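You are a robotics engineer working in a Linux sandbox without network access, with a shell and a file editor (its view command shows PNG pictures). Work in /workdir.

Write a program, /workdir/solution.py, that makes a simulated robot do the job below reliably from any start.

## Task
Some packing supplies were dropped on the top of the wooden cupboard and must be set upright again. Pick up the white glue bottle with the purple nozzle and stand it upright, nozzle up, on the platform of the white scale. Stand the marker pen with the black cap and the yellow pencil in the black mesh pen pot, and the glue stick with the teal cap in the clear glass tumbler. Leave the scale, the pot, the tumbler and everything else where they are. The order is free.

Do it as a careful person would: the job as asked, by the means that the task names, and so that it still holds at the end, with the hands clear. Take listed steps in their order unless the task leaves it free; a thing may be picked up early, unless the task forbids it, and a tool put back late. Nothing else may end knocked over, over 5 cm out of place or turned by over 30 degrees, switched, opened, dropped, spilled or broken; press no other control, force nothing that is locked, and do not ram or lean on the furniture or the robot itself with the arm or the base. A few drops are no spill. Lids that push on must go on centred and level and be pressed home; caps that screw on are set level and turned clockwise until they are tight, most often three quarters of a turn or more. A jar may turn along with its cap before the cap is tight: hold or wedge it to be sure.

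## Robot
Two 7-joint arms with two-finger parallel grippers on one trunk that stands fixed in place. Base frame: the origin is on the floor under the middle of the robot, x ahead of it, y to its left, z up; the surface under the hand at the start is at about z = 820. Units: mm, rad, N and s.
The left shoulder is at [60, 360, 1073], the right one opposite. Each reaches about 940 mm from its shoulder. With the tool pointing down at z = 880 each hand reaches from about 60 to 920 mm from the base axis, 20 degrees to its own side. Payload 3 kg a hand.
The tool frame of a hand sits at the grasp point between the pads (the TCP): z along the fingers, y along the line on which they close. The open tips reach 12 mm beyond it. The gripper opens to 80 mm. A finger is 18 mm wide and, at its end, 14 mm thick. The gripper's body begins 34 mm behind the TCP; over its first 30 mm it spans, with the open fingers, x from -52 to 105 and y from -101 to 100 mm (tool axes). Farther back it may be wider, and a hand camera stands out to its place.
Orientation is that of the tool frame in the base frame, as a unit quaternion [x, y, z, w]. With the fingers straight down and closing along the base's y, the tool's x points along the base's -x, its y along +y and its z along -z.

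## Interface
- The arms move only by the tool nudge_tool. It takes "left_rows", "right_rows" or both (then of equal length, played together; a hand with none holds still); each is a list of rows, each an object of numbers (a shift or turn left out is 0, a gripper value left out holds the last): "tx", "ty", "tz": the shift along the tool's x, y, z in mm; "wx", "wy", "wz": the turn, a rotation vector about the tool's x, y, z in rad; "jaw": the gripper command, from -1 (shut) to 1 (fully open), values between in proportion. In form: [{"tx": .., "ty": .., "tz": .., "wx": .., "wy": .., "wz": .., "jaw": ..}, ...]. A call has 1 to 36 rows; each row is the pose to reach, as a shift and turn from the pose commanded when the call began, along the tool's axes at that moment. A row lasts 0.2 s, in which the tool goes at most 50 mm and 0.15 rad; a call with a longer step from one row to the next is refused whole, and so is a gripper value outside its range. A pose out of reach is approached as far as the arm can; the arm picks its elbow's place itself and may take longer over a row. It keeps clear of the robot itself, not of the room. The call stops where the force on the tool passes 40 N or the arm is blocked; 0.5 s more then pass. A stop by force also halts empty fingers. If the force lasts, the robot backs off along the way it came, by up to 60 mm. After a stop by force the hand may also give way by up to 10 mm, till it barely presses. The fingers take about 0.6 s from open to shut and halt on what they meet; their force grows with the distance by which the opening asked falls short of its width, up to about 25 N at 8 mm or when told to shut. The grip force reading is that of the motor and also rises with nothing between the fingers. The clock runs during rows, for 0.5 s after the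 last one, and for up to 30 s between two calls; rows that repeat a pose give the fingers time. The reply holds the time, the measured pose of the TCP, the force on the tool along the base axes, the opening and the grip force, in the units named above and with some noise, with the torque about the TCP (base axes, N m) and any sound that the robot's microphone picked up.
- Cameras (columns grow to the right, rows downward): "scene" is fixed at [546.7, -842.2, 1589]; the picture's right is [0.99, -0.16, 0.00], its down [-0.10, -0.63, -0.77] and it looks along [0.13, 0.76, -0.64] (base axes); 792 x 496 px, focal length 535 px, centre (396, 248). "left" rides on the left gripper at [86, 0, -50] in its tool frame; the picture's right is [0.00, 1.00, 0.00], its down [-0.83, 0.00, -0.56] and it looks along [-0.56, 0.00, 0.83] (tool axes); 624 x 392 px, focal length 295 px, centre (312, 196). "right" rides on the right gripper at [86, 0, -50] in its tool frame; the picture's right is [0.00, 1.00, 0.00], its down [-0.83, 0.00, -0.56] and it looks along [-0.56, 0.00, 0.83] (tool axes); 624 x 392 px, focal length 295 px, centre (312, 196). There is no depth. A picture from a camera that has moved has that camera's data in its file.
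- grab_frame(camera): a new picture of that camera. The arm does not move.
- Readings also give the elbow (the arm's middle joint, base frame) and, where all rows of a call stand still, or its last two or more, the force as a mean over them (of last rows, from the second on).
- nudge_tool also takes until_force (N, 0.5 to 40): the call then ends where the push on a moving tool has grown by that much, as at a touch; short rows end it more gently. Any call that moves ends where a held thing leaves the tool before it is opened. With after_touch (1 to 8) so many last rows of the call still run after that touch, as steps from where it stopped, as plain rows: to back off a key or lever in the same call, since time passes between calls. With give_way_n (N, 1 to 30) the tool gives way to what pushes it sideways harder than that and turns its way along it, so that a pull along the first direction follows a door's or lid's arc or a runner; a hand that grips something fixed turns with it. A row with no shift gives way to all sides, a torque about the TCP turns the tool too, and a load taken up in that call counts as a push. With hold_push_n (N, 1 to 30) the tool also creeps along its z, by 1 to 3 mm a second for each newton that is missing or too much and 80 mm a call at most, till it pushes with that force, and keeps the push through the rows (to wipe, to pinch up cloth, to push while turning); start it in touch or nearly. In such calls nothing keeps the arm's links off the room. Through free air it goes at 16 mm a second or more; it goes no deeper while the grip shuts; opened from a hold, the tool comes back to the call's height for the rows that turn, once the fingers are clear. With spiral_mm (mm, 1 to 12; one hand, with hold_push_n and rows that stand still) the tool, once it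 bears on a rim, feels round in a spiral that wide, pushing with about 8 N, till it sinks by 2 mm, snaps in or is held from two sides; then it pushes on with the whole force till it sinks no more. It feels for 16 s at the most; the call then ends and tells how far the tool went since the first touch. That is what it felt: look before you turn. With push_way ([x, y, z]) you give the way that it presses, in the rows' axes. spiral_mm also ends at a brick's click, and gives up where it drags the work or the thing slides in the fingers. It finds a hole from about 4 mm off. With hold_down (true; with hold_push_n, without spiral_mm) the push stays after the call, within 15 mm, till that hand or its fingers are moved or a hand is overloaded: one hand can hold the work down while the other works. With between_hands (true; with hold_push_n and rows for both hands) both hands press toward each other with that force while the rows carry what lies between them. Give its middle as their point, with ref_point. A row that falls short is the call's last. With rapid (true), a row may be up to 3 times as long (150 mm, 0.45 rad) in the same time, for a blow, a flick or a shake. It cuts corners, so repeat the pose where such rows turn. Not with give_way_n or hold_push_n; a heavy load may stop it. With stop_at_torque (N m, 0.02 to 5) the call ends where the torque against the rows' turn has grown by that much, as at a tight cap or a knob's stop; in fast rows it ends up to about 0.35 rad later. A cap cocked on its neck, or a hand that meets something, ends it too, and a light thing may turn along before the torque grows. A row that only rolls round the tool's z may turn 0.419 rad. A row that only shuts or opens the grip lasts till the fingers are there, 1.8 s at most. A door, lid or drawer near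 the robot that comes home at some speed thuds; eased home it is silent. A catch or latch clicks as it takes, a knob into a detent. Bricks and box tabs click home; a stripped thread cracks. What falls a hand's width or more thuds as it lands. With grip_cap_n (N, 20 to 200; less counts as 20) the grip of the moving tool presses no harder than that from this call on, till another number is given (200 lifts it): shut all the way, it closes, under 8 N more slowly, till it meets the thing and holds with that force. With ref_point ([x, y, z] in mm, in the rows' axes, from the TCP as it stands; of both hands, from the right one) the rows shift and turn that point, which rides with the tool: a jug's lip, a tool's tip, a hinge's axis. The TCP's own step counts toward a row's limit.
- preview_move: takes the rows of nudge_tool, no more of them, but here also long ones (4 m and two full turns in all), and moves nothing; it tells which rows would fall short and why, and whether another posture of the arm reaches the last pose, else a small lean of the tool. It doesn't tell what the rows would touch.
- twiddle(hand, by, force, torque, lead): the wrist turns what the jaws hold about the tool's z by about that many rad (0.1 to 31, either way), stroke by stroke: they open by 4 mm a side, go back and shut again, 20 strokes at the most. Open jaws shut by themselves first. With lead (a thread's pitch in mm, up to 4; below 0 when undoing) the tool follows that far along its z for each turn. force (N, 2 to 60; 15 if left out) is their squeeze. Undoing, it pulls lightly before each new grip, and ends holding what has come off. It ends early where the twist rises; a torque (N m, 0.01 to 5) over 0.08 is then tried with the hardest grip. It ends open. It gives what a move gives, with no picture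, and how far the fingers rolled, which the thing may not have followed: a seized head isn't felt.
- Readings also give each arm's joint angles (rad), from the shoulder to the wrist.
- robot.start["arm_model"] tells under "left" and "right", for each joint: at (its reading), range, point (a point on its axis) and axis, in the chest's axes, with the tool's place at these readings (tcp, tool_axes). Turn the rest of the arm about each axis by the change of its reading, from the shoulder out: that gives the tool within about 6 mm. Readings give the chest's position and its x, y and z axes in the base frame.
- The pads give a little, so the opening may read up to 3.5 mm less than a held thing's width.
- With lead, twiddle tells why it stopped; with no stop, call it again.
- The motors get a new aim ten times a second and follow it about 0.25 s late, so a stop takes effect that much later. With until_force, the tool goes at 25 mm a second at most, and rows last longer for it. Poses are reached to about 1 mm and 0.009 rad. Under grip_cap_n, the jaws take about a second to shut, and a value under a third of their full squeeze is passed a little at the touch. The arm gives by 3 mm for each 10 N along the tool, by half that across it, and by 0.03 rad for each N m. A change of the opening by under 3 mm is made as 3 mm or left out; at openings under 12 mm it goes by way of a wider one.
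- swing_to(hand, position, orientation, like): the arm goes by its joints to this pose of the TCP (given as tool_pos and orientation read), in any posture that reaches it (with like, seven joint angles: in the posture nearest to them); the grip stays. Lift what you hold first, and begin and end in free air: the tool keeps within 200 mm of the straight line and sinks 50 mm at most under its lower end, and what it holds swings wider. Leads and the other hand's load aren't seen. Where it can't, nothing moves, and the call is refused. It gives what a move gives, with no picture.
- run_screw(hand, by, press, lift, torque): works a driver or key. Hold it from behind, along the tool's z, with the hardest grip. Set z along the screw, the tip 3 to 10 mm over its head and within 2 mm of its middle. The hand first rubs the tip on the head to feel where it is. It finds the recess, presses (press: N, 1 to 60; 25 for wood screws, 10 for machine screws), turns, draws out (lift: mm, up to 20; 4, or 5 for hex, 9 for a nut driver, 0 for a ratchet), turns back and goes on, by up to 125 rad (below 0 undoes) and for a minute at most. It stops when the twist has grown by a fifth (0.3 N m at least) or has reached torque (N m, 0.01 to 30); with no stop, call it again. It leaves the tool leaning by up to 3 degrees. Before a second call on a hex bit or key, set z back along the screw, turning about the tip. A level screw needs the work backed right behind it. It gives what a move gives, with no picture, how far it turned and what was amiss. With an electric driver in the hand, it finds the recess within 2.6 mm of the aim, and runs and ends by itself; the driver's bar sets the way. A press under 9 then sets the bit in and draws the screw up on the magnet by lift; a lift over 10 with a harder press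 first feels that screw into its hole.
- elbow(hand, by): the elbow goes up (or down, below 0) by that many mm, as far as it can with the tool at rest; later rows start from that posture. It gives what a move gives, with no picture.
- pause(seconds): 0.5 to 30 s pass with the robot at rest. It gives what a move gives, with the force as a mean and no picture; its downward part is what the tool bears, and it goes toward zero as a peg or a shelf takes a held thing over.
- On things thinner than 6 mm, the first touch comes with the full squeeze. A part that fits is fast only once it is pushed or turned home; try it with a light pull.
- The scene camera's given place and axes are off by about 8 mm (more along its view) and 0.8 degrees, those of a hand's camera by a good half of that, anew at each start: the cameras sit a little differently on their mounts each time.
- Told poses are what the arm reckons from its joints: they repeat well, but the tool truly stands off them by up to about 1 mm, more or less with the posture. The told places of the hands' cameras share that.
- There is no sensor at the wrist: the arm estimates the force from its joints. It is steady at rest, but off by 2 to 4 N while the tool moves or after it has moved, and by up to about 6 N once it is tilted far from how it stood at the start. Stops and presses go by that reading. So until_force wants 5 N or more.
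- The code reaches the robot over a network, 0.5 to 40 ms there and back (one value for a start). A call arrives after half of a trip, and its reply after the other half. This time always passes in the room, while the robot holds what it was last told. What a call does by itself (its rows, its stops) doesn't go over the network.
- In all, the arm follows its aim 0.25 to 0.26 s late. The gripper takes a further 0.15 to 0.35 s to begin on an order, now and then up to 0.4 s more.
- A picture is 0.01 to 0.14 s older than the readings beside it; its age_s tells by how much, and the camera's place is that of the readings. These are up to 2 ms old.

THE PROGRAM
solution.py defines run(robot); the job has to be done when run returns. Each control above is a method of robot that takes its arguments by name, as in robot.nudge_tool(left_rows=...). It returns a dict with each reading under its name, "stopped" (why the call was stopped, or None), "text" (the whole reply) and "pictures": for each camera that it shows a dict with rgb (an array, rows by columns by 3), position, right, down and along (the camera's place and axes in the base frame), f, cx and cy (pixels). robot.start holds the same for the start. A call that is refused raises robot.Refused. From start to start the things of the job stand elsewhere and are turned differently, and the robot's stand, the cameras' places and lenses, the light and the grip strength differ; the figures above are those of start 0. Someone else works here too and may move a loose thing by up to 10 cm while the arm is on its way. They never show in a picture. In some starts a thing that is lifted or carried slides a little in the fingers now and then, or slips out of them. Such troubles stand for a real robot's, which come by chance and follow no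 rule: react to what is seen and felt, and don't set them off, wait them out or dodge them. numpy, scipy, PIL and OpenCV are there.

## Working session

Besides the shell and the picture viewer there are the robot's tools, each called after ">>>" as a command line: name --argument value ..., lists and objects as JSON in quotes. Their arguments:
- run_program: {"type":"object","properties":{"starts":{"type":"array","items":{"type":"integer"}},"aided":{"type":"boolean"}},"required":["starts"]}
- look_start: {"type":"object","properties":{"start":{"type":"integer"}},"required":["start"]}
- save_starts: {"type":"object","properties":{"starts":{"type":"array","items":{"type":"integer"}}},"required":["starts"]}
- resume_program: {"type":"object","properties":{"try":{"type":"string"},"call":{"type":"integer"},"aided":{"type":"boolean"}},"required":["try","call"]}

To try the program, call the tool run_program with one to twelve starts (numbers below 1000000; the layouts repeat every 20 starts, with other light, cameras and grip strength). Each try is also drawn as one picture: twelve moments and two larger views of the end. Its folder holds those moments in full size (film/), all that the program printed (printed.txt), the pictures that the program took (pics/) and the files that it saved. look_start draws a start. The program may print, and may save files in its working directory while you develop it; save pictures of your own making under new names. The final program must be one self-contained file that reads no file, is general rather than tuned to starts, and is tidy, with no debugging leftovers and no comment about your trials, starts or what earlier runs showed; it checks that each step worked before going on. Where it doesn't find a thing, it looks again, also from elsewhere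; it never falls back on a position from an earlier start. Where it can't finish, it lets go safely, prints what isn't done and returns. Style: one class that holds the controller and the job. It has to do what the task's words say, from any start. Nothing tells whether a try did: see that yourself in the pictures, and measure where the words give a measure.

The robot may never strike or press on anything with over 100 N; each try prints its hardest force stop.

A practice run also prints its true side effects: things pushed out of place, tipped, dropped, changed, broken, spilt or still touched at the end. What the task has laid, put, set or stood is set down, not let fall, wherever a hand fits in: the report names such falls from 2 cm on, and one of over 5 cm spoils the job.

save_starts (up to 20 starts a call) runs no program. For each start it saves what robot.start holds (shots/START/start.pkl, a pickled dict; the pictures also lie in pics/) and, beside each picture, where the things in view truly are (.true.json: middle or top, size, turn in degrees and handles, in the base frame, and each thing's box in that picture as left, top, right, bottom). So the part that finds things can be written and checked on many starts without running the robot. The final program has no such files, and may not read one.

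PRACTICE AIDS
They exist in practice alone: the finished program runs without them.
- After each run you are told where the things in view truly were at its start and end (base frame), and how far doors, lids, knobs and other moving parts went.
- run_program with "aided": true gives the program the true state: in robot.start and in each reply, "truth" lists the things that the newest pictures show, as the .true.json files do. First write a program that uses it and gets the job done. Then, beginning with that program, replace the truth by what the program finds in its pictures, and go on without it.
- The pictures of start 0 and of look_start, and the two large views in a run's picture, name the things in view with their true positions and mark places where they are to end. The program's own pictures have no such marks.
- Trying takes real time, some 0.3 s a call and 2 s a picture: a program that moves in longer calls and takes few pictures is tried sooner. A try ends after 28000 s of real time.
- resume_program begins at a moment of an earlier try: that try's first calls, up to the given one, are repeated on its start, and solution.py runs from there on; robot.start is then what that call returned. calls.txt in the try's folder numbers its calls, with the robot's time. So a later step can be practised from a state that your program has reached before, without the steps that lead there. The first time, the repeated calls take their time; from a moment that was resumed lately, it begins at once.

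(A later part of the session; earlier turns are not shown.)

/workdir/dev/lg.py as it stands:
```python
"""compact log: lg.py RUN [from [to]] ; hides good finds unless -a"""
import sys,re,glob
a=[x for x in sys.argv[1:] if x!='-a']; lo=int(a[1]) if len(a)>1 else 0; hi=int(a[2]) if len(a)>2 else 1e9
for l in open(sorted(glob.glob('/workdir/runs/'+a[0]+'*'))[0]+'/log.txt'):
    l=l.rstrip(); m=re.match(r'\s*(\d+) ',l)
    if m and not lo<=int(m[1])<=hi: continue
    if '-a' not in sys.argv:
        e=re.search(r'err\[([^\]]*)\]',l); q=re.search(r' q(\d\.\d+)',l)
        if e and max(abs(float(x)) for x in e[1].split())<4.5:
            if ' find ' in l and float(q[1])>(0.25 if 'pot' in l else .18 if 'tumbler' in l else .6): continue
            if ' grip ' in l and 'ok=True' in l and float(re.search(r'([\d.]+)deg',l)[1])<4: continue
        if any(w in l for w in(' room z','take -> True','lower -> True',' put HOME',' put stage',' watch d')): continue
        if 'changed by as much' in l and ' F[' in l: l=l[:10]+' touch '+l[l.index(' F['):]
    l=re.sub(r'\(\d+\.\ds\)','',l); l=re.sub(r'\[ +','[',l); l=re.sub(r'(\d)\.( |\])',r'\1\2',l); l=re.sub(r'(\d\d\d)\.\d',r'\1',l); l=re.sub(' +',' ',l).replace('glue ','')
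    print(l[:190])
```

>>> run_program --starts '[280,281,282,283,284,285,286,287,288,289,290,291]'

```text
start 280: the program ran to its end; ended at 532 s after 300 calls; force stops 0; side effects: none; picture: runs/026_start280/film.png
truly, at the start (base frame, mm): craft glue bottle middle [706.0, -343.0, 841.0], turned 11.0 degrees; kitchen scale pan top [714.0, 250.0, 838.0], turned -90.0 degrees; glue stick middle [795.0, 545.0, 868.0], turned 78.0 degrees; tumbler middle [779.0, -358.0, 866.0], turned -104.0 degrees; pencil middle [717.0, -10.0, 824.0], turned 0.0 degrees; pen pot middle [852.0, -245.0, 869.0], turned 160.0 degrees; marker pen middle [780.0, 466.0, 829.0], turned 178.0 degrees; dispatch card middle [626.0, -140.0, 821.0], turned -85.0 degrees; kitchen scale tare button middle [610.0, 195.0, 839.0], slid to -0.0 (shut 0.0, open 2.0); kitchen scale middle [696.0, 250.0, 829.0], turned -90.0 degrees; lid middle [876.0, -510.0, 1030.0], turned 0.0 degrees
truly, at the end (base frame, mm): craft glue bottle middle [713.0, 253.0, 925.0], turned -49.0 degrees; kitchen scale pan top [714.0, 250.0, 838.0], turned -90.0 degrees; glue stick middle [778.0, -358.0, 880.0], turned -100.0 degrees; tumbler middle [779.0, -358.0, 866.0], turned -104.0 degrees; pencil middle [861.0, -259.0, 895.0], turned 147.0 degrees; pen pot middle [852.0, -245.0, 869.0], turned 160.0 degrees; marker pen middle [867.0, -251.0, 890.0], turned -17.0 degrees; ball of twine middle [719.0, -524.0, 855.0], turned 0.0 degrees; desk fan vanes middle [801.0, 720.0, 1085.0], turned to 0.0 degrees (shut 0.0, open 180.0); lid middle [876.0, -510.0, 1030.0], turned 0.0 degrees; kitchen scale tare button middle [610.0, 195.0, 839.0], slid to -0.0 (shut 0.0, open 2.0)
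truly, parts that move: kitchen scale tare button slides from 0 (shut) to 2 (open) mm: -0 at the start, -0 to -0 on the way, -0 at the end; desk fan vanes turns from 0 (shut) to 180 (open) degrees: 0 at the start, 0 to 0 on the way, 0 at the end; desk fan speed dial turns from 0 (shut) to 120 (open) degrees: 0 at the start, 0 to 0 on the way, 0 at the end; top packing cupboard drawer slides from 0 (shut) to 348 (open) mm: 0 at the start, 0 to 0 on the way, 0 at the end

start 281: the program ran to its end; ended at 569 s after 318 calls; force stops 0; side effects: none; picture: runs/026_start281/film.png
truly, at the start (base frame, mm): craft glue bottle middle [744.0, -362.0, 841.0], turned -19.0 degrees; kitchen scale pan top [714.0, 250.0, 838.0], turned -90.0 degrees; glue stick middle [670.0, 480.0, 868.0], turned 87.0 degrees; tumbler middle [855.0, -294.0, 866.0], turned 74.0 degrees; pencil middle [717.0, -10.0, 824.0], turned 0.0 degrees; pen pot middle [693.0, -265.0, 869.0], turned -51.0 degrees; marker pen middle [573.0, 416.0, 829.0], turned 51.0 degrees; kitchen scale tare button middle [610.0, 195.0, 839.0], slid to -0.0 (shut 0.0, open 2.0); kitchen scale middle [696.0, 250.0, 829.0], turned -90.0 degrees; dispatch card middle [626.0, -140.0, 821.0], turned -85.0 degrees; lid middle [876.0, -510.0, 1030.0], turned 0.0 degrees; dispatch card middle [616.0, 20.0, 821.0], turned -90.0 degrees
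truly, at the end (base frame, mm): craft glue bottle middle [713.0, 250.0, 925.0], turned -36.0 degrees; kitchen scale pan top [714.0, 250.0, 838.0], turned -90.0 degrees; glue stick middle [854.0, -294.0, 880.0], turned -178.0 degrees; tumbler middle [855.0, -294.0, 866.0], turned 74.0 degrees; pencil middle [688.0, -248.0, 896.0], turned -107.0 degrees; pen pot middle [693.0, -266.0, 869.0], turned -51.0 degrees; marker pen middle [697.0, -276.0, 888.0], turned -69.0 degrees; ball of twine middle [719.0, -524.0, 855.0], turned 0.0 degrees; desk fan vanes middle [801.0, 720.0, 1085.0], turned to 0.0 degrees (shut 0.0, open 180.0); lid middle [876.0, -510.0, 1030.0], turned 0.0 degrees; kitchen scale tare button middle [610.0, 195.0, 839.0], slid to -0.0 (shut 0.0, open 2.0)
truly, parts that move: kitchen scale tare button slides from 0 (shut) to 2 (open) mm: -0 at the start, -0 to -0 on the way, -0 at the end; desk fan vanes turns from 0 (shut) to 180 (open) degrees: 0 at the start, 0 to 0 on the way, 0 at the end; desk fan speed dial turns from 0 (shut) to 120 (open) degrees: 0 at the start, 0 to 0 on the way, 0 at the end; top packing cupboard drawer slides from 0 (shut) to 348 (open) mm: 0 at the start, 0 to 0 on the way, 0 at the end; right packing cupboard door turns from 0 (shut) to 108 (open) degrees: 0 at the start, 0 to 0 on the way, 0 at the end
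Trouble with the glue stick: the glue stick slipped out of the fingers.

start 282: the program ran to its end; ended at 725 s after 358 calls; force stops 0; side effects: none; picture: runs/026_start282/film.png
truly, at the start (base frame, mm): craft glue bottle middle [643.0, -387.0, 841.0], turned -174.0 degrees; kitchen scale pan top [714.0, 250.0, 838.0], turned -90.0 degrees; glue stick middle [729.0, 509.0, 868.0], turned -143.0 degrees; tumbler middle [757.0, -384.0, 866.0], turned 131.0 degrees; pencil middle [717.0, -10.0, 824.0], turned 0.0 degrees; pen pot middle [782.0, -211.0, 869.0], turned -11.0 degrees; marker pen middle [642.0, 478.0, 829.0], turned 49.0 degrees; kitchen scale tare button middle [610.0, 195.0, 839.0], slid to -0.0 (shut 0.0, open 2.0); dispatch card middle [626.0, -140.0, 821.0], turned -85.0 degrees; kitchen scale middle [696.0, 250.0, 829.0], turned -90.0 degrees; dispatch card middle [616.0, 20.0, 821.0], turned -90.0 degrees
truly, at the end (base frame, mm): craft glue bottle middle [714.0, 248.0, 925.0], turned 153.0 degrees; kitchen scale pan top [714.0, 250.0, 838.0], turned -90.0 degrees; glue stick middle [755.0, -383.0, 880.0], turned 39.0 degrees; tumbler middle [757.0, -384.0, 866.0], turned 131.0 degrees; pencil middle [792.0, -198.0, 895.0], turned -139.0 degrees; pen pot middle [782.0, -211.0, 869.0], turned -11.0 degrees; marker pen middle [913.0, -57.0, 835.0], turned 38.0 degrees; ball of twine middle [719.0, -524.0, 855.0], turned 0.0 degrees; desk fan vanes middle [801.0, 720.0, 1085.0], turned to 0.0 degrees (shut 0.0, open 180.0); lid middle [876.0, -510.0, 1030.0], turned 0.0 degrees; kitchen scale tare button middle [610.0, 195.0, 839.0], slid to -0.0 (shut 0.0, open 2.0)
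truly, parts that move: kitchen scale tare button slides from 0 (shut) to 2 (open) mm: -0 at the start, -0 to -0 on the way, -0 at the end; desk fan vanes turns from 0 (shut) to 180 (open) degrees: 0 at the start, 0 to 0 on the way, 0 at the end; desk fan speed dial turns from 0 (shut) to 120 (open) degrees: 0 at the start, 0 to 0 on the way, 0 at the end; top packing cupboard drawer slides from 0 (shut) to 348 (open) mm: 0 at the start, 0 to 0 on the way, 0 at the end; right packing cupboard door turns from 0 (shut) to 108 (open) degrees: 0 at the start, 0 to 0 on the way, 0 at the end
Trouble with the glue stick: the glue stick slipped out of the fingers.
Trouble with the marker: the marker slipped out of the fingers.
Not done: the marker is not in its place at the pen pot.

start 283: the program ran to its end; ended at 871 s after 487 calls; force stops 0; side effects: none; picture: runs/026_start283/film.png
truly, at the start (base frame, mm): craft glue bottle middle [818.0, -259.0, 841.0], turned 2.0 degrees; kitchen scale pan top [814.0, 350.0, 838.0], turned -90.0 degrees; glue stick middle [902.0, 507.0, 868.0], turned -60.0 degrees; tumbler middle [960.0, -265.0, 866.0], turned -60.0 degrees; pencil middle [817.0, 90.0, 824.0], turned 0.0 degrees; pen pot middle [862.0, -153.0, 869.0], turned 86.0 degrees; marker pen middle [700.0, 511.0, 829.0], turned 27.0 degrees; kitchen scale tare button middle [710.0, 295.0, 839.0], slid to -0.0 (shut 0.0, open 2.0)
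truly, at the end (base frame, mm): craft glue bottle middle [803.0, 345.0, 925.0], turned -162.0 degrees; kitchen scale pan top [814.0, 350.0, 838.0], turned -90.0 degrees; glue stick middle [959.0, -265.0, 880.0], turned 75.0 degrees; tumbler middle [960.0, -265.0, 866.0], turned -60.0 degrees; pencil middle [875.0, -141.0, 895.0], turned -114.0 degrees; pen pot middle [862.0, -153.0, 869.0], turned 87.0 degrees; marker pen middle [864.0, -135.0, 890.0], turned 83.0 degrees; kitchen scale tare button middle [710.0, 295.0, 839.0], slid to -0.0 (shut 0.0, open 2.0)
truly, parts that move: kitchen scale tare button slides from 0 (shut) to 2 (open) mm: -0 at the start, -0 to -0 on the way, -0 at the end; desk fan vanes turns from 0 (shut) to 180 (open) degrees: 0 at the start, 0 to 0 on the way, 0 at the end; desk fan speed dial turns from 0 (shut) to 120 (open) degrees: 0 at the start, 0 to 0 on the way, 0 at the end; top packing cupboard drawer slides from 0 (shut) to 348 (open) mm: 0 at the start, 0 to 0 on the way, 0 at the end; right packing cupboard door turns from 0 (shut) to 108 (open) degrees: 0 at the start, 0 to 0 on the way, 0 at the end
Trouble with the glue stick: the glue stick slipped out of the fingers.
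Trouble with the glue stick: the left hand did not get there: out of reach.
Trouble with the glue stick: the left hand did not get there: out of reach.
Trouble with the glue stick: the left hand did not get there: stopped in row 3 (left hand): the force on the tool changed by as much as was asked; the commanded pose now lies on the row's line, as far along as the tool got.
Trouble with the glue stick: the left hand did not get there: stopped in row 3 (left hand): the force on the tool changed by as much as was asked; the commanded pose now lies on the row's line, as far along as the tool got.
Trouble with the marker: the marker slipped out of the fingers.

start 284: the program ran to its end; ended at 767 s after 404 calls; force stops 0; side effects: none; picture: runs/026_start284/film.png
truly, at the start (base frame, mm): craft glue bottle middle [709.0, -302.0, 841.0], turned 7.0 degrees; kitchen scale pan top [714.0, 300.0, 838.0], turned -90.0 degrees; glue stick middle [603.0, 483.0, 868.0], turned 117.0 degrees; tumbler middle [784.0, -280.0, 866.0], turned 31.0 degrees; pencil middle [717.0, 40.0, 824.0], turned 0.0 degrees; pen pot middle [934.0, -250.0, 869.0], turned 2.0 degrees; marker pen middle [594.0, 604.0, 829.0], turned 96.0 degrees; kitchen scale tare button middle [610.0, 245.0, 839.0], slid to -0.0 (shut 0.0, open 2.0); kitchen scale middle [696.0, 300.0, 829.0], turned -90.0 degrees; dispatch card middle [616.0, 70.0, 821.0], turned -90.0 degrees; rubber stamp middle [776.0, 100.0, 859.0], turned -90.0 degrees; dispatch card middle [626.0, -90.0, 821.0], turned -85.0 degrees; sponge middle [920.0, 270.0, 836.0]; lid middle [876.0, -460.0, 1030.0], turned 0.0 degrees
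truly, at the end (base frame, mm): craft glue bottle middle [720.0, 308.0, 925.0], turned -23.0 degrees; kitchen scale pan top [714.0, 300.0, 838.0], turned -90.0 degrees; glue stick middle [783.0, -280.0, 880.0], turned -68.0 degrees; tumbler middle [784.0, -280.0, 866.0], turned 31.0 degrees; pencil middle [949.0, -256.0, 896.0], turned -174.0 degrees; pen pot middle [934.0, -250.0, 869.0], turned 2.0 degrees; marker pen middle [929.0, -245.0, 885.0], turned 171.0 degrees; ball of twine middle [719.0, -474.0, 855.0], turned 0.0 degrees; lid middle [876.0, -460.0, 1030.0], turned 0.0 degrees; kitchen scale tare button middle [610.0, 245.0, 839.0], slid to -0.0 (shut 0.0, open 2.0); kitchen scale middle [696.0, 300.0, 829.0], turned -90.0 degrees; desk fan vanes middle [801.0, 770.0, 1085.0], turned to 0.0 degrees (shut 0.0, open 180.0)
truly, parts that move: kitchen scale tare button slides from 0 (shut) to 2 (open) mm: -0 at the start, -0 to -0 on the way, -0 at the end; desk fan vanes turns from 0 (shut) to 180 (open) degrees: 0 at the start, 0 to 0 on the way, 0 at the end; desk fan speed dial turns from 0 (shut) to 120 (open) degrees: 0 at the start, 0 to 0 on the way, 0 at the end; top packing cupboard drawer slides from 0 (shut) to 348 (open) mm: 0 at the start, 0 to 0 on the way, 0 at the end
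Trouble with the glue stick: the glue stick slipped out of the fingers.
Trouble with the glue bottle: the glue bottle slipped out of the fingers.
Trouble with the glue bottle: the left hand did not get there: stopped in row 6 (left hand): the held thing left the tool; the commanded pose is now the measured one.
Trouble with the marker: the marker slipped out of the fingers.
Trouble with the marker: the marker slipped out of the fingers.

start 285: the program ran to its end; ended at 494 s after 277 calls; force stops 0; side effects: none; picture: runs/026_start285/film.png
truly, at the start (base frame, mm): craft glue bottle middle [770.0, -398.0, 841.0], turned -4.0 degrees; kitchen scale pan top [764.0, 200.0, 838.0], turned -90.0 degrees; glue stick middle [926.0, 257.0, 868.0], turned -37.0 degrees; tumbler middle [950.0, -390.0, 866.0], turned 65.0 degrees; pencil middle [767.0, -60.0, 824.0], turned 0.0 degrees; pen pot middle [836.0, -346.0, 869.0], turned -118.0 degrees; marker pen middle [641.0, 553.0, 829.0], turned -145.0 degrees; dispatch card middle [676.0, -190.0, 821.0], turned -85.0 degrees; kitchen scale tare button middle [660.0, 145.0, 839.0], slid to -0.0 (shut 0.0, open 2.0); kitchen scale middle [746.0, 200.0, 829.0], turned -90.0 degrees; dispatch card middle [666.0, -30.0, 821.0], turned -90.0 degrees; rubber stamp middle [826.0, 0.0, 859.0], turned -90.0 degrees
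truly, at the end (base frame, mm): craft glue bottle middle [763.0, 200.0, 925.0], turned -79.0 degrees; kitchen scale pan top [764.0, 200.0, 838.0], turned -90.0 degrees; glue stick middle [949.0, -392.0, 880.0], turned -155.0 degrees; tumbler middle [950.0, -390.0, 866.0], turned 65.0 degrees; pencil middle [854.0, -346.0, 896.0], turned -142.0 degrees; pen pot middle [836.0, -346.0, 869.0], turned -118.0 degrees; marker pen middle [848.0, -335.0, 890.0], turned 44.0 degrees; desk fan vanes middle [851.0, 670.0, 1085.0], turned to 0.0 degrees (shut 0.0, open 180.0); ball of twine middle [769.0, -574.0, 855.0], turned 0.0 degrees
truly, parts that move: kitchen scale tare button slides from 0 (shut) to 2 (open) mm: -0 at the start, -0 to -0 on the way, -0 at the end; desk fan vanes turns from 0 (shut) to 180 (open) degrees: 0 at the start, 0 to 0 on the way, 0 at the end; desk fan speed dial turns from 0 (shut) to 120 (open) degrees: 0 at the start, 0 to 0 on the way, 0 at the end; left packing cupboard door turns from 0 (shut) to 108 (open) degrees: 0 at the start, 0 to 0 on the way, 0 at the end; top packing cupboard drawer slides from 0 (shut) to 348 (open) mm: 0 at the start, 0 to 0 on the way, 0 at the end

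start 286: the program ran to its end; ended at 505 s after 288 calls; force stops 0; side effects: none; picture: runs/026_start286/film.png
truly, at the start (base frame, mm): craft glue bottle middle [705.0, -348.0, 841.0], turned 8.0 degrees; kitchen scale pan top [714.0, 250.0, 838.0], turned -90.0 degrees; glue stick middle [617.0, 594.0, 868.0], turned 161.0 degrees; tumbler middle [928.0, -392.0, 866.0], turned 132.0 degrees; pencil middle [717.0, -10.0, 824.0], turned 0.0 degrees; pen pot middle [797.0, -382.0, 869.0], turned -75.0 degrees; marker pen middle [762.0, 425.0, 829.0], turned 109.0 degrees; kitchen scale tare button middle [610.0, 195.0, 839.0], slid to -0.0 (shut 0.0, open 2.0); kitchen scale middle [696.0, 250.0, 829.0], turned -90.0 degrees; rubber stamp middle [776.0, 50.0, 859.0], turned -90.0 degrees; dispatch card middle [616.0, 20.0, 821.0], turned -90.0 degrees; dispatch card middle [626.0, -140.0, 821.0], turned -85.0 degrees; sponge middle [920.0, 220.0, 836.0]
truly, at the end (base frame, mm): craft glue bottle middle [711.0, 248.0, 925.0], turned -8.0 degrees; kitchen scale pan top [714.0, 250.0, 838.0], turned -90.0 degrees; glue stick middle [926.0, -392.0, 880.0], turned 60.0 degrees; tumbler middle [928.0, -392.0, 866.0], turned 132.0 degrees; pencil middle [813.0, -379.0, 895.0], turned -156.0 degrees; pen pot middle [797.0, -382.0, 869.0], turned -75.0 degrees; marker pen middle [809.0, -369.0, 890.0], turned 37.0 degrees; ball of twine middle [719.0, -524.0, 855.0], turned 0.0 degrees; desk fan vanes middle [801.0, 720.0, 1085.0], turned to 0.0 degrees (shut 0.0, open 180.0); lid middle [876.0, -510.0, 1030.0], turned 0.0 degrees; kitchen scale tare button middle [610.0, 195.0, 839.0], slid to -0.0 (shut 0.0, open 2.0)
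truly, parts that move: kitchen scale tare button slides from 0 (shut) to 2 (open) mm: -0 at the start, -0 to -0 on the way, -0 at the end; desk fan vanes turns from 0 (shut) to 180 (open) degrees: 0 at the start, 0 to 0 on the way, 0 at the end; desk fan speed dial turns from 0 (shut) to 120 (open) degrees: 0 at the start, 0 to 0 on the way, 0 at the end; right packing cupboard door turns from 0 (shut) to 108 (open) degrees: 0 at the start, 0 to 0 on the way, 0 at the end; top packing cupboard drawer slides from 0 (shut) to 348 (open) mm: 0 at the start, 0 to 0 on the way, 0 at the end

start 287: the program ran to its end; ended at 502 s after 273 calls; force stops 0; side effects: none; picture: runs/026_start287/film.png
truly, at the start (base frame, mm): craft glue bottle middle [790.0, -258.0, 841.0], turned -17.0 degrees; kitchen scale pan top [764.0, 350.0, 838.0], turned -90.0 degrees; glue stick middle [897.0, 550.0, 868.0], turned 65.0 degrees; tumbler middle [936.0, -217.0, 866.0], turned -43.0 degrees; pencil middle [767.0, 90.0, 824.0], turned 0.0 degrees; pen pot middle [740.0, -180.0, 869.0], turned 77.0 degrees; marker pen middle [670.0, 574.0, 829.0], turned 144.0 degrees; kitchen scale tare button middle [660.0, 295.0, 839.0], slid to -0.0 (shut 0.0, open 2.0); kitchen scale middle [746.0, 350.0, 829.0], turned -90.0 degrees; dispatch card middle [676.0, -40.0, 821.0], turned -85.0 degrees; dispatch card middle [666.0, 120.0, 821.0], turned -90.0 degrees
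truly, at the end (base frame, mm): craft glue bottle middle [763.0, 349.0, 925.0], turned -159.0 degrees; kitchen scale pan top [764.0, 350.0, 838.0], turned -90.0 degrees; glue stick middle [934.0, -216.0, 880.0], turned 49.0 degrees; tumbler middle [936.0, -217.0, 866.0], turned -43.0 degrees; pencil middle [742.0, -197.0, 895.0], turned 118.0 degrees; pen pot middle [740.0, -180.0, 869.0], turned 77.0 degrees; marker pen middle [752.0, -191.0, 890.0], turned -50.0 degrees; kitchen scale tare button middle [660.0, 295.0, 839.0], slid to -0.0 (shut 0.0, open 2.0); ball of twine middle [769.0, -424.0, 855.0], turned 0.0 degrees; kitchen scale middle [746.0, 350.0, 829.0], turned -90.0 degrees
truly, parts that move: kitchen scale tare button slides from 0 (shut) to 2 (open) mm: -0 at the start, -0 to -0 on the way, -0 at the end; desk fan vanes turns from 0 (shut) to 180 (open) degrees: 0 at the start, 0 to 0 on the way, 0 at the end; desk fan speed dial turns from 0 (shut) to 120 (open) degrees: 0 at the start, 0 to 0 on the way, 0 at the end; top packing cupboard drawer slides from 0 (shut) to 348 (open) mm: 0 at the start, 0 to 0 on the way, 0 at the end; left packing cupboard door turns from 0 (shut) to 108 (open) degrees: 0 at the start, 0 to 0 on the way, 0 at the end

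start 288: the program ran to its end; ended at 492 s after 272 calls; force stops 0; side effects: none; picture: runs/026_start288/film.png
truly, at the start (base frame, mm): craft glue bottle middle [746.0, -308.0, 841.0], turned -25.0 degrees; kitchen scale pan top [714.0, 300.0, 838.0], turned -90.0 degrees; glue stick middle [773.0, 466.0, 868.0], turned -89.0 degrees; tumbler middle [678.0, -276.0, 866.0], turned -40.0 degrees; pencil middle [717.0, 40.0, 824.0], turned 0.0 degrees; pen pot middle [840.0, -228.0, 869.0], turned 123.0 degrees; marker pen middle [624.0, 460.0, 829.0], turned 7.0 degrees; dispatch card middle [626.0, -90.0, 821.0], turned -85.0 degrees; lid middle [876.0, -460.0, 1030.0], turned 0.0 degrees; ball of twine middle [719.0, -474.0, 855.0], turned 0.0 degrees; kitchen scale tare button middle [610.0, 245.0, 839.0], slid to -0.0 (shut 0.0, open 2.0); water bottle middle [876.0, -460.0, 926.0], turned 0.0 degrees; ink pad middle [826.0, -20.0, 828.0], turned -90.0 degrees; kitchen scale middle [696.0, 300.0, 829.0], turned -90.0 degrees; dispatch card middle [616.0, 70.0, 821.0], turned -90.0 degrees
truly, at the end (base frame, mm): craft glue bottle middle [715.0, 303.0, 925.0], turned -21.0 degrees; kitchen scale pan top [714.0, 300.0, 838.0], turned -90.0 degrees; glue stick middle [677.0, -276.0, 880.0], turned -179.0 degrees; tumbler middle [678.0, -276.0, 866.0], turned -41.0 degrees; pencil middle [836.0, -208.0, 897.0], turned -118.0 degrees; pen pot middle [840.0, -227.0, 869.0], turned 123.0 degrees; marker pen middle [849.0, -214.0, 890.0], turned 64.0 degrees; ball of twine middle [719.0, -474.0, 855.0], turned 0.0 degrees; lid middle [876.0, -460.0, 1030.0], turned 0.0 degrees; kitchen scale tare button middle [610.0, 245.0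, 839.0], slid to -0.0 (shut 0.0, open 2.0); kitchen scale middle [696.0, 300.0, 829.0], turned -90.0 degrees
truly, parts that move: kitchen scale tare button slides from 0 (shut) to 2 (open) mm: -0 at the start, -0 to -0 on the way, -0 at the end; desk fan vanes turns from 0 (shut) to 180 (open) degrees: 0 at the start, 0 to 0 on the way, 0 at the end; desk fan speed dial turns from 0 (shut) to 120 (open) degrees: 0 at the start, 0 to 0 on the way, 0 at the end; top packing cupboard drawer slides from 0 (shut) to 348 (open) mm: 0 at the start, 0 to 0 on the way, 0 at the end

start 289: the program ran to its end; ended at 462 s after 259 calls; force stops 0; side effects: none; picture: runs/026_start289/film.png
truly, at the start (base frame, mm): craft glue bottle middle [768.0, -307.0, 841.0], turned 3.0 degrees; kitchen scale pan top [764.0, 300.0, 838.0], turned -90.0 degrees; glue stick middle [897.0, 593.0, 868.0], turned 71.0 degrees; tumbler middle [961.0, -271.0, 866.0], turned 74.0 degrees; pencil middle [767.0, 40.0, 824.0], turned 0.0 degrees; pen pot middle [765.0, -164.0, 869.0], turned 89.0 degrees; marker pen middle [805.0, 470.0, 829.0], turned -176.0 degrees; kitchen scale tare button middle [660.0, 245.0, 839.0], slid to -0.0 (shut 0.0, open 2.0); lid middle [926.0, -460.0, 1030.0], turned 0.0 degrees; kitchen scale middle [746.0, 300.0, 829.0], turned -90.0 degrees; dispatch card middle [676.0, -90.0, 821.0], turned -85.0 degrees
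truly, at the end (base frame, mm): craft glue bottle middle [763.0, 299.0, 925.0], turned -23.0 degrees; kitchen scale pan top [764.0, 300.0, 838.0], turned -90.0 degrees; glue stick middle [960.0, -272.0, 880.0], turned -106.0 degrees; tumbler middle [961.0, -271.0, 866.0], turned 74.0 degrees; pencil middle [776.0, -178.0, 895.0], turned 108.0 degrees; pen pot middle [766.0, -165.0, 869.0], turned 89.0 degrees; marker pen middle [764.0, -182.0, 890.0], turned -84.0 degrees; ball of twine middle [769.0, -474.0, 855.0], turned 0.0 degrees; kitchen scale tare button middle [660.0, 245.0, 839.0], slid to -0.0 (shut 0.0, open 2.0)
truly, parts that move: kitchen scale tare button slides from 0 (shut) to 2 (open) mm: -0 at the start, -0 to -0 on the way, -0 at the end; desk fan vanes turns from 0 (shut) to 180 (open) degrees: 0 at the start, 0 to 0 on the way, 0 at the end; desk fan speed dial turns from 0 (shut) to 120 (open) degrees: 0 at the start, 0 to 0 on the way, 0 at the end; right packing cupboard door turns from 0 (shut) to 108 (open) degrees: 0 at the start, 0 to 0 on the way, 0 at the end; top packing cupboard drawer slides from 0 (shut) to 348 (open) mm: 0 at the start, 0 to 0 on the way, 0 at the end

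start 290: the program ran to its end; ended at 713 s after 381 calls; force stops 0; side effects: none; picture: runs/026_start290/film.png
truly, at the start (base frame, mm): craft glue bottle middle [722.0, -379.0, 905.0], turned 2.0 degrees; kitchen scale pan top [714.0, 300.0, 838.0], turned -90.0 degrees; glue stick middle [630.0, 692.0, 868.0], turned -41.0 degrees; tumbler middle [718.0, -315.0, 866.0], turned -22.0 degrees; pencil middle [717.0, 40.0, 824.0], turned 0.0 degrees; pen pot middle [752.0, -173.0, 869.0], turned -166.0 degrees; marker pen middle [632.0, 554.0, 829.0], turned 22.0 degrees; lid middle [876.0, -460.0, 1030.0], turned 0.0 degrees; kitchen scale tare button middle [610.0, 245.0, 839.0], slid to -0.0 (shut 0.0, open 2.0); dispatch card middle [626.0, -90.0, 821.0], turned -85.0 degrees
truly, at the end (base frame, mm): craft glue bottle middle [715.0, 299.0, 925.0], turned -38.0 degrees; kitchen scale pan top [714.0, 300.0, 838.0], turned -90.0 degrees; glue stick middle [716.0, -315.0, 880.0], turned -103.0 degrees; tumbler middle [718.0, -315.0, 866.0], turned -22.0 degrees; pencil middle [770.0, -176.0, 896.0], turned 139.0 degrees; pen pot middle [752.0, -173.0, 869.0], turned -166.0 degrees; marker pen middle [762.0, -186.0, 890.0], turned -44.0 degrees; ball of twine middle [719.0, -474.0, 855.0], turned 0.0 degrees; lid middle [876.0, -460.0, 1030.0], turned 0.0 degrees; kitchen scale tare button middle [610.0, 245.0, 839.0], slid to -0.0 (shut 0.0, open 2.0); kitchen scale middle [696.0, 300.0, 829.0], turned -90.0 degrees; desk fan vanes middle [801.0, 770.0, 1085.0], turned to 0.0 degrees (shut 0.0, open 180.0)
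truly, parts that move: kitchen scale tare button slides from 0 (shut) to 2 (open) mm: -0 at the start, -0 to -0 on the way, -0 at the end; desk fan vanes turns from 0 (shut) to 180 (open) degrees: 0 at the start, 0 to 0 on the way, 0 at the end; desk fan speed dial turns from 0 (shut) to 120 (open) degrees: 0 at the start, 0 to 0 on the way, 0 at the end; top packing cupboard drawer slides from 0 (shut) to 348 (open) mm: 0 at the start, 0 to 0 on the way, 0 at the end
Trouble with the glue stick: the glue stick slipped out of the fingers.
Trouble with the glue stick: the right hand did not get there: out of reach.
Trouble with the marker: the left hand did not get there: stopped in row 5 (left hand): the force on the tool changed by as much as was asked; the commanded pose now lies on the row's line, as far along as the tool got.

start 291: the program ran to its end; ended at 534 s after 294 calls; force stops 0; side effects: none; picture: runs/026_start291/film.png
truly, at the start (base frame, mm): craft glue bottle middle [720.0, -292.0, 895.0], turned 5.0 degrees; kitchen scale pan top [714.0, 350.0, 838.0], turned -90.0 degrees; glue stick middle [793.0, 493.0, 868.0], turned -103.0 degrees; tumbler middle [714.0, -218.0, 866.0], turned 130.0 degrees; pencil middle [717.0, 90.0, 824.0], turned 0.0 degrees; pen pot middle [838.0, -226.0, 869.0], turned -107.0 degrees; marker pen middle [549.0, 442.0, 829.0], turned -90.0 degrees; kitchen scale tare button middle [610.0, 295.0, 839.0], slid to -0.0 (shut 0.0, open 2.0); lid middle [876.0, -410.0, 1030.0], turned 0.0 degrees; kitchen scale middle [696.0, 350.0, 829.0], turned -90.0 degrees; dispatch card middle [616.0, 120.0, 821.0], turned -90.0 degrees; rubber stamp middle [776.0, 150.0, 859.0], turned -90.0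 degrees; ball of twine middle [719.0, -424.0, 855.0], turned 0.0 degrees; dispatch card middle [626.0, -40.0, 821.0], turned -85.0 degrees; water bottle middle [876.0, -410.0, 926.0], turned 0.0 degrees
truly, at the end (base frame, mm): craft glue bottle middle [716.0, 350.0, 925.0], turned -32.0 degrees; kitchen scale pan top [714.0, 350.0, 838.0], turned -90.0 degrees; glue stick middle [712.0, -219.0, 880.0], turned -175.0 degrees; tumbler middle [714.0, -218.0, 866.0], turned 130.0 degrees; pencil middle [847.0, -240.0, 895.0], turned 139.0 degrees; pen pot middle [838.0, -226.0, 869.0], turned -107.0 degrees; marker pen middle [847.0, -212.0, 890.0], turned 59.0 degrees; kitchen scale tare button middle [610.0, 295.0, 839.0], slid to -0.0 (shut 0.0, open 2.0); ball of twine middle [719.0, -424.0, 855.0], turned 0.0 degrees; kitchen scale middle [696.0, 350.0, 829.0], turned -90.0 degrees; lid middle [876.0, -410.0, 1030.0], turned 0.0 degrees
truly, parts that move: kitchen scale tare button slides from 0 (shut) to 2 (open) mm: -0 at the start, -0 to -0 on the way, -0 at the end; desk fan vanes turns from 0 (shut) to 180 (open) degrees: 0 at the start, 0 to 0 on the way, 0 at the end; desk fan speed dial turns from 0 (shut) to 120 (open) degrees: 0 at the start, 0 to 0 on the way, 0 at the end; top packing cupboard drawer slides from 0 (shut) to 348 (open) mm: 0 at the start, 0 to 0 on the way, 0 at the end
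```

```bash
cd /workdir/dev; cp bak/sol_023.py ../solution.py; python lg.py 026_start282 150 400 | cut -c1-170 | head -70
```

```text
152 278s find bottle v[45] q0.99 [667 78.9 841] t90 
162 297s grip v[46, 47] ok=True q0.64 moved[-0.5 -0.9 1.3] 0.5deg tilt0 w62.2 
162 297s find scale v[46, 47] q0.18 [720 267 820] t0 
165 306s touch F[2.4, -2.4, -2.6] z913
168 307s grip v[48, 49] ok=True q0.64 moved[-0.7 -0.6 1.8] 0.3deg tilt0 w62.2 
173 312s find bottle v[50, 51] q0.84 [713 244 926] t0 
173 312s PLAN marker c4: l s-12 phi90 w17/43 g0.0 [t0 cam^ c2.3] @[640 475 829] -> stage l s-12 phi90 w17/43 g0.0 [t0 cam^ c20.9] @[668 60 829] 
179 331s find marker v[52] q1.02 [640 476 829] t90 
183 338s find marker v[53] q1.03 [640 476 829] t90 
186 342s drift [40 0 27]
187 350s route left 3 
194 361s grip v[54, 55] ok=True q0.72 moved[-0.7 -0.1 -0.3] 0.1deg tilt90 w15.8 
200 369s grip v[56, 57] ok=True q0.76 moved[-1.3 -0.2 -1.5] 0.8deg tilt89 w15.8 
205 374s find marker v[58, 59] q0.98 [666 59.7 829] t90 
205 374s PLAN marker c4: r s46 phi57 w17/43 g0.9 [t33 cam^ c4.0] @[666 59.7 829] -> HOME r s46 phi57 w17/31 g0.9 [t49 camv c11.4] @[783 -210 891] 
212 391s find marker v[60] q1.06 [667 59.9 829] t90 
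216 398s find marker v[61] q0.97 [666 59.9 829] t90 
222 413s stop[swing_to] e held thing left the tool; the commanded pose is now the measured one F[3.1, -2.7, 0.1] z1066
222 413s TEXT heard: thud
222 413s BACK OFF RuntimeError: the marker slipped out of the fingers
228 420s find marker v[62, 63] q0.75 [917 -55.9 829] t90 
228 420s PLAN marker c4: NONE 
244 448s PLAN marker c4: NONE 
261 479s PLAN marker c4: NONE 
261 479s PLAN marker c-3: NONE 
261 479s PLAN marker c-10: NONE 
261 479s PLAN marker c-17: NONE 
261 479s PLAN marker c4: NONE 
261 479s PLAN marker c4: NONE 
261 479s CLEARING for marker: NONE 
261 479s PLAN marker c-3: NONE 
261 479s PLAN marker c-3: NONE 
261 479s CLEARING for marker: NONE 
261 479s PLAN marker c-10: NONE 
261 479s PLAN marker c-10: NONE 
261 479s CLEARING for marker: NONE 
261 479s PLAN marker c-17: NONE 
261 479s PLAN marker c-17: NONE 
261 479s CLEARING for marker: NONE 
261 479s PLAN pencil c4: r s55 phi65 w8/34 g1.0 [t25 cam^ c3.2] @[717 -11.5 824] -> HOME r s55 phi65 w8/34 g1.0 [t57 camv c8.5] @[785 -208 908] 
266 518s find pencil v[74] q1.08 [717 -11.8 824] t90 
270 525s find pencil v[75] q1.09 [716 -12 824] t90 
273 532s touch F[1.2, 1.6, 0.7] z834
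282 548s grip v[76, 77] ok=True q0.94 moved[0 -0.2 -0.1] 0.1deg tilt8 w5.8 
282 548s find pen pot v[76, 77] q0.28 [781 -212 820] t0 
285 558s touch F[1.0, 0.5, 1.1] z966
288 558s grip v[78, 79] ok=True q0.75 moved[0.3 -0.5 -1.1] 0.4deg tilt8 w5.8 
288 558s find pen pot v[78, 79] q0.17 [783 -215 820] t0 
297 571s find pencil v[80, 81, 82] q1.05 [791 -200 895] t36 
297 571s REVIEW ['pen pot', 'scale', 'tumbler']
303 580s find pen pot v[83, 84] q0.57 [781 -212 820] t0 
303 580s find pencil v[83, 84] q1.05 [792 -199 895] t36 
310 592s find scale v[85, 86] q0.88 [695 247 820] t0 
310 592s find bottle v[85, 86] q0.81 [714 245 926] t0 
316 601s find tumbler v[87, 88] q0.84 [756 -386 820] t0 
316 601s find stick v[87, 88] q0.81 [754 -384 880] t0 
316 601s PLAN marker c4: NONE 
316 601s PLAN marker c-3: NONE 
316 601s PLAN marker c-10: NONE 
316 601s PLAN marker c-17: NONE 
316 601s PLAN marker c4: NONE 
316 601s PLAN marker c4: NONE 
316 601s CLEARING for marker: NONE 
316 601s PLAN marker c-3: NONE 
316 601s PLAN marker c-3: NONE 
316 601s CLEARING for marker: NONE 
316 601s PLAN marker c-10: NONE 
316 601s PLAN marker c-10: NONE 
316 601s CLEARING for marker: NONE 
316 601s PLAN marker c-17: NONE 
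```

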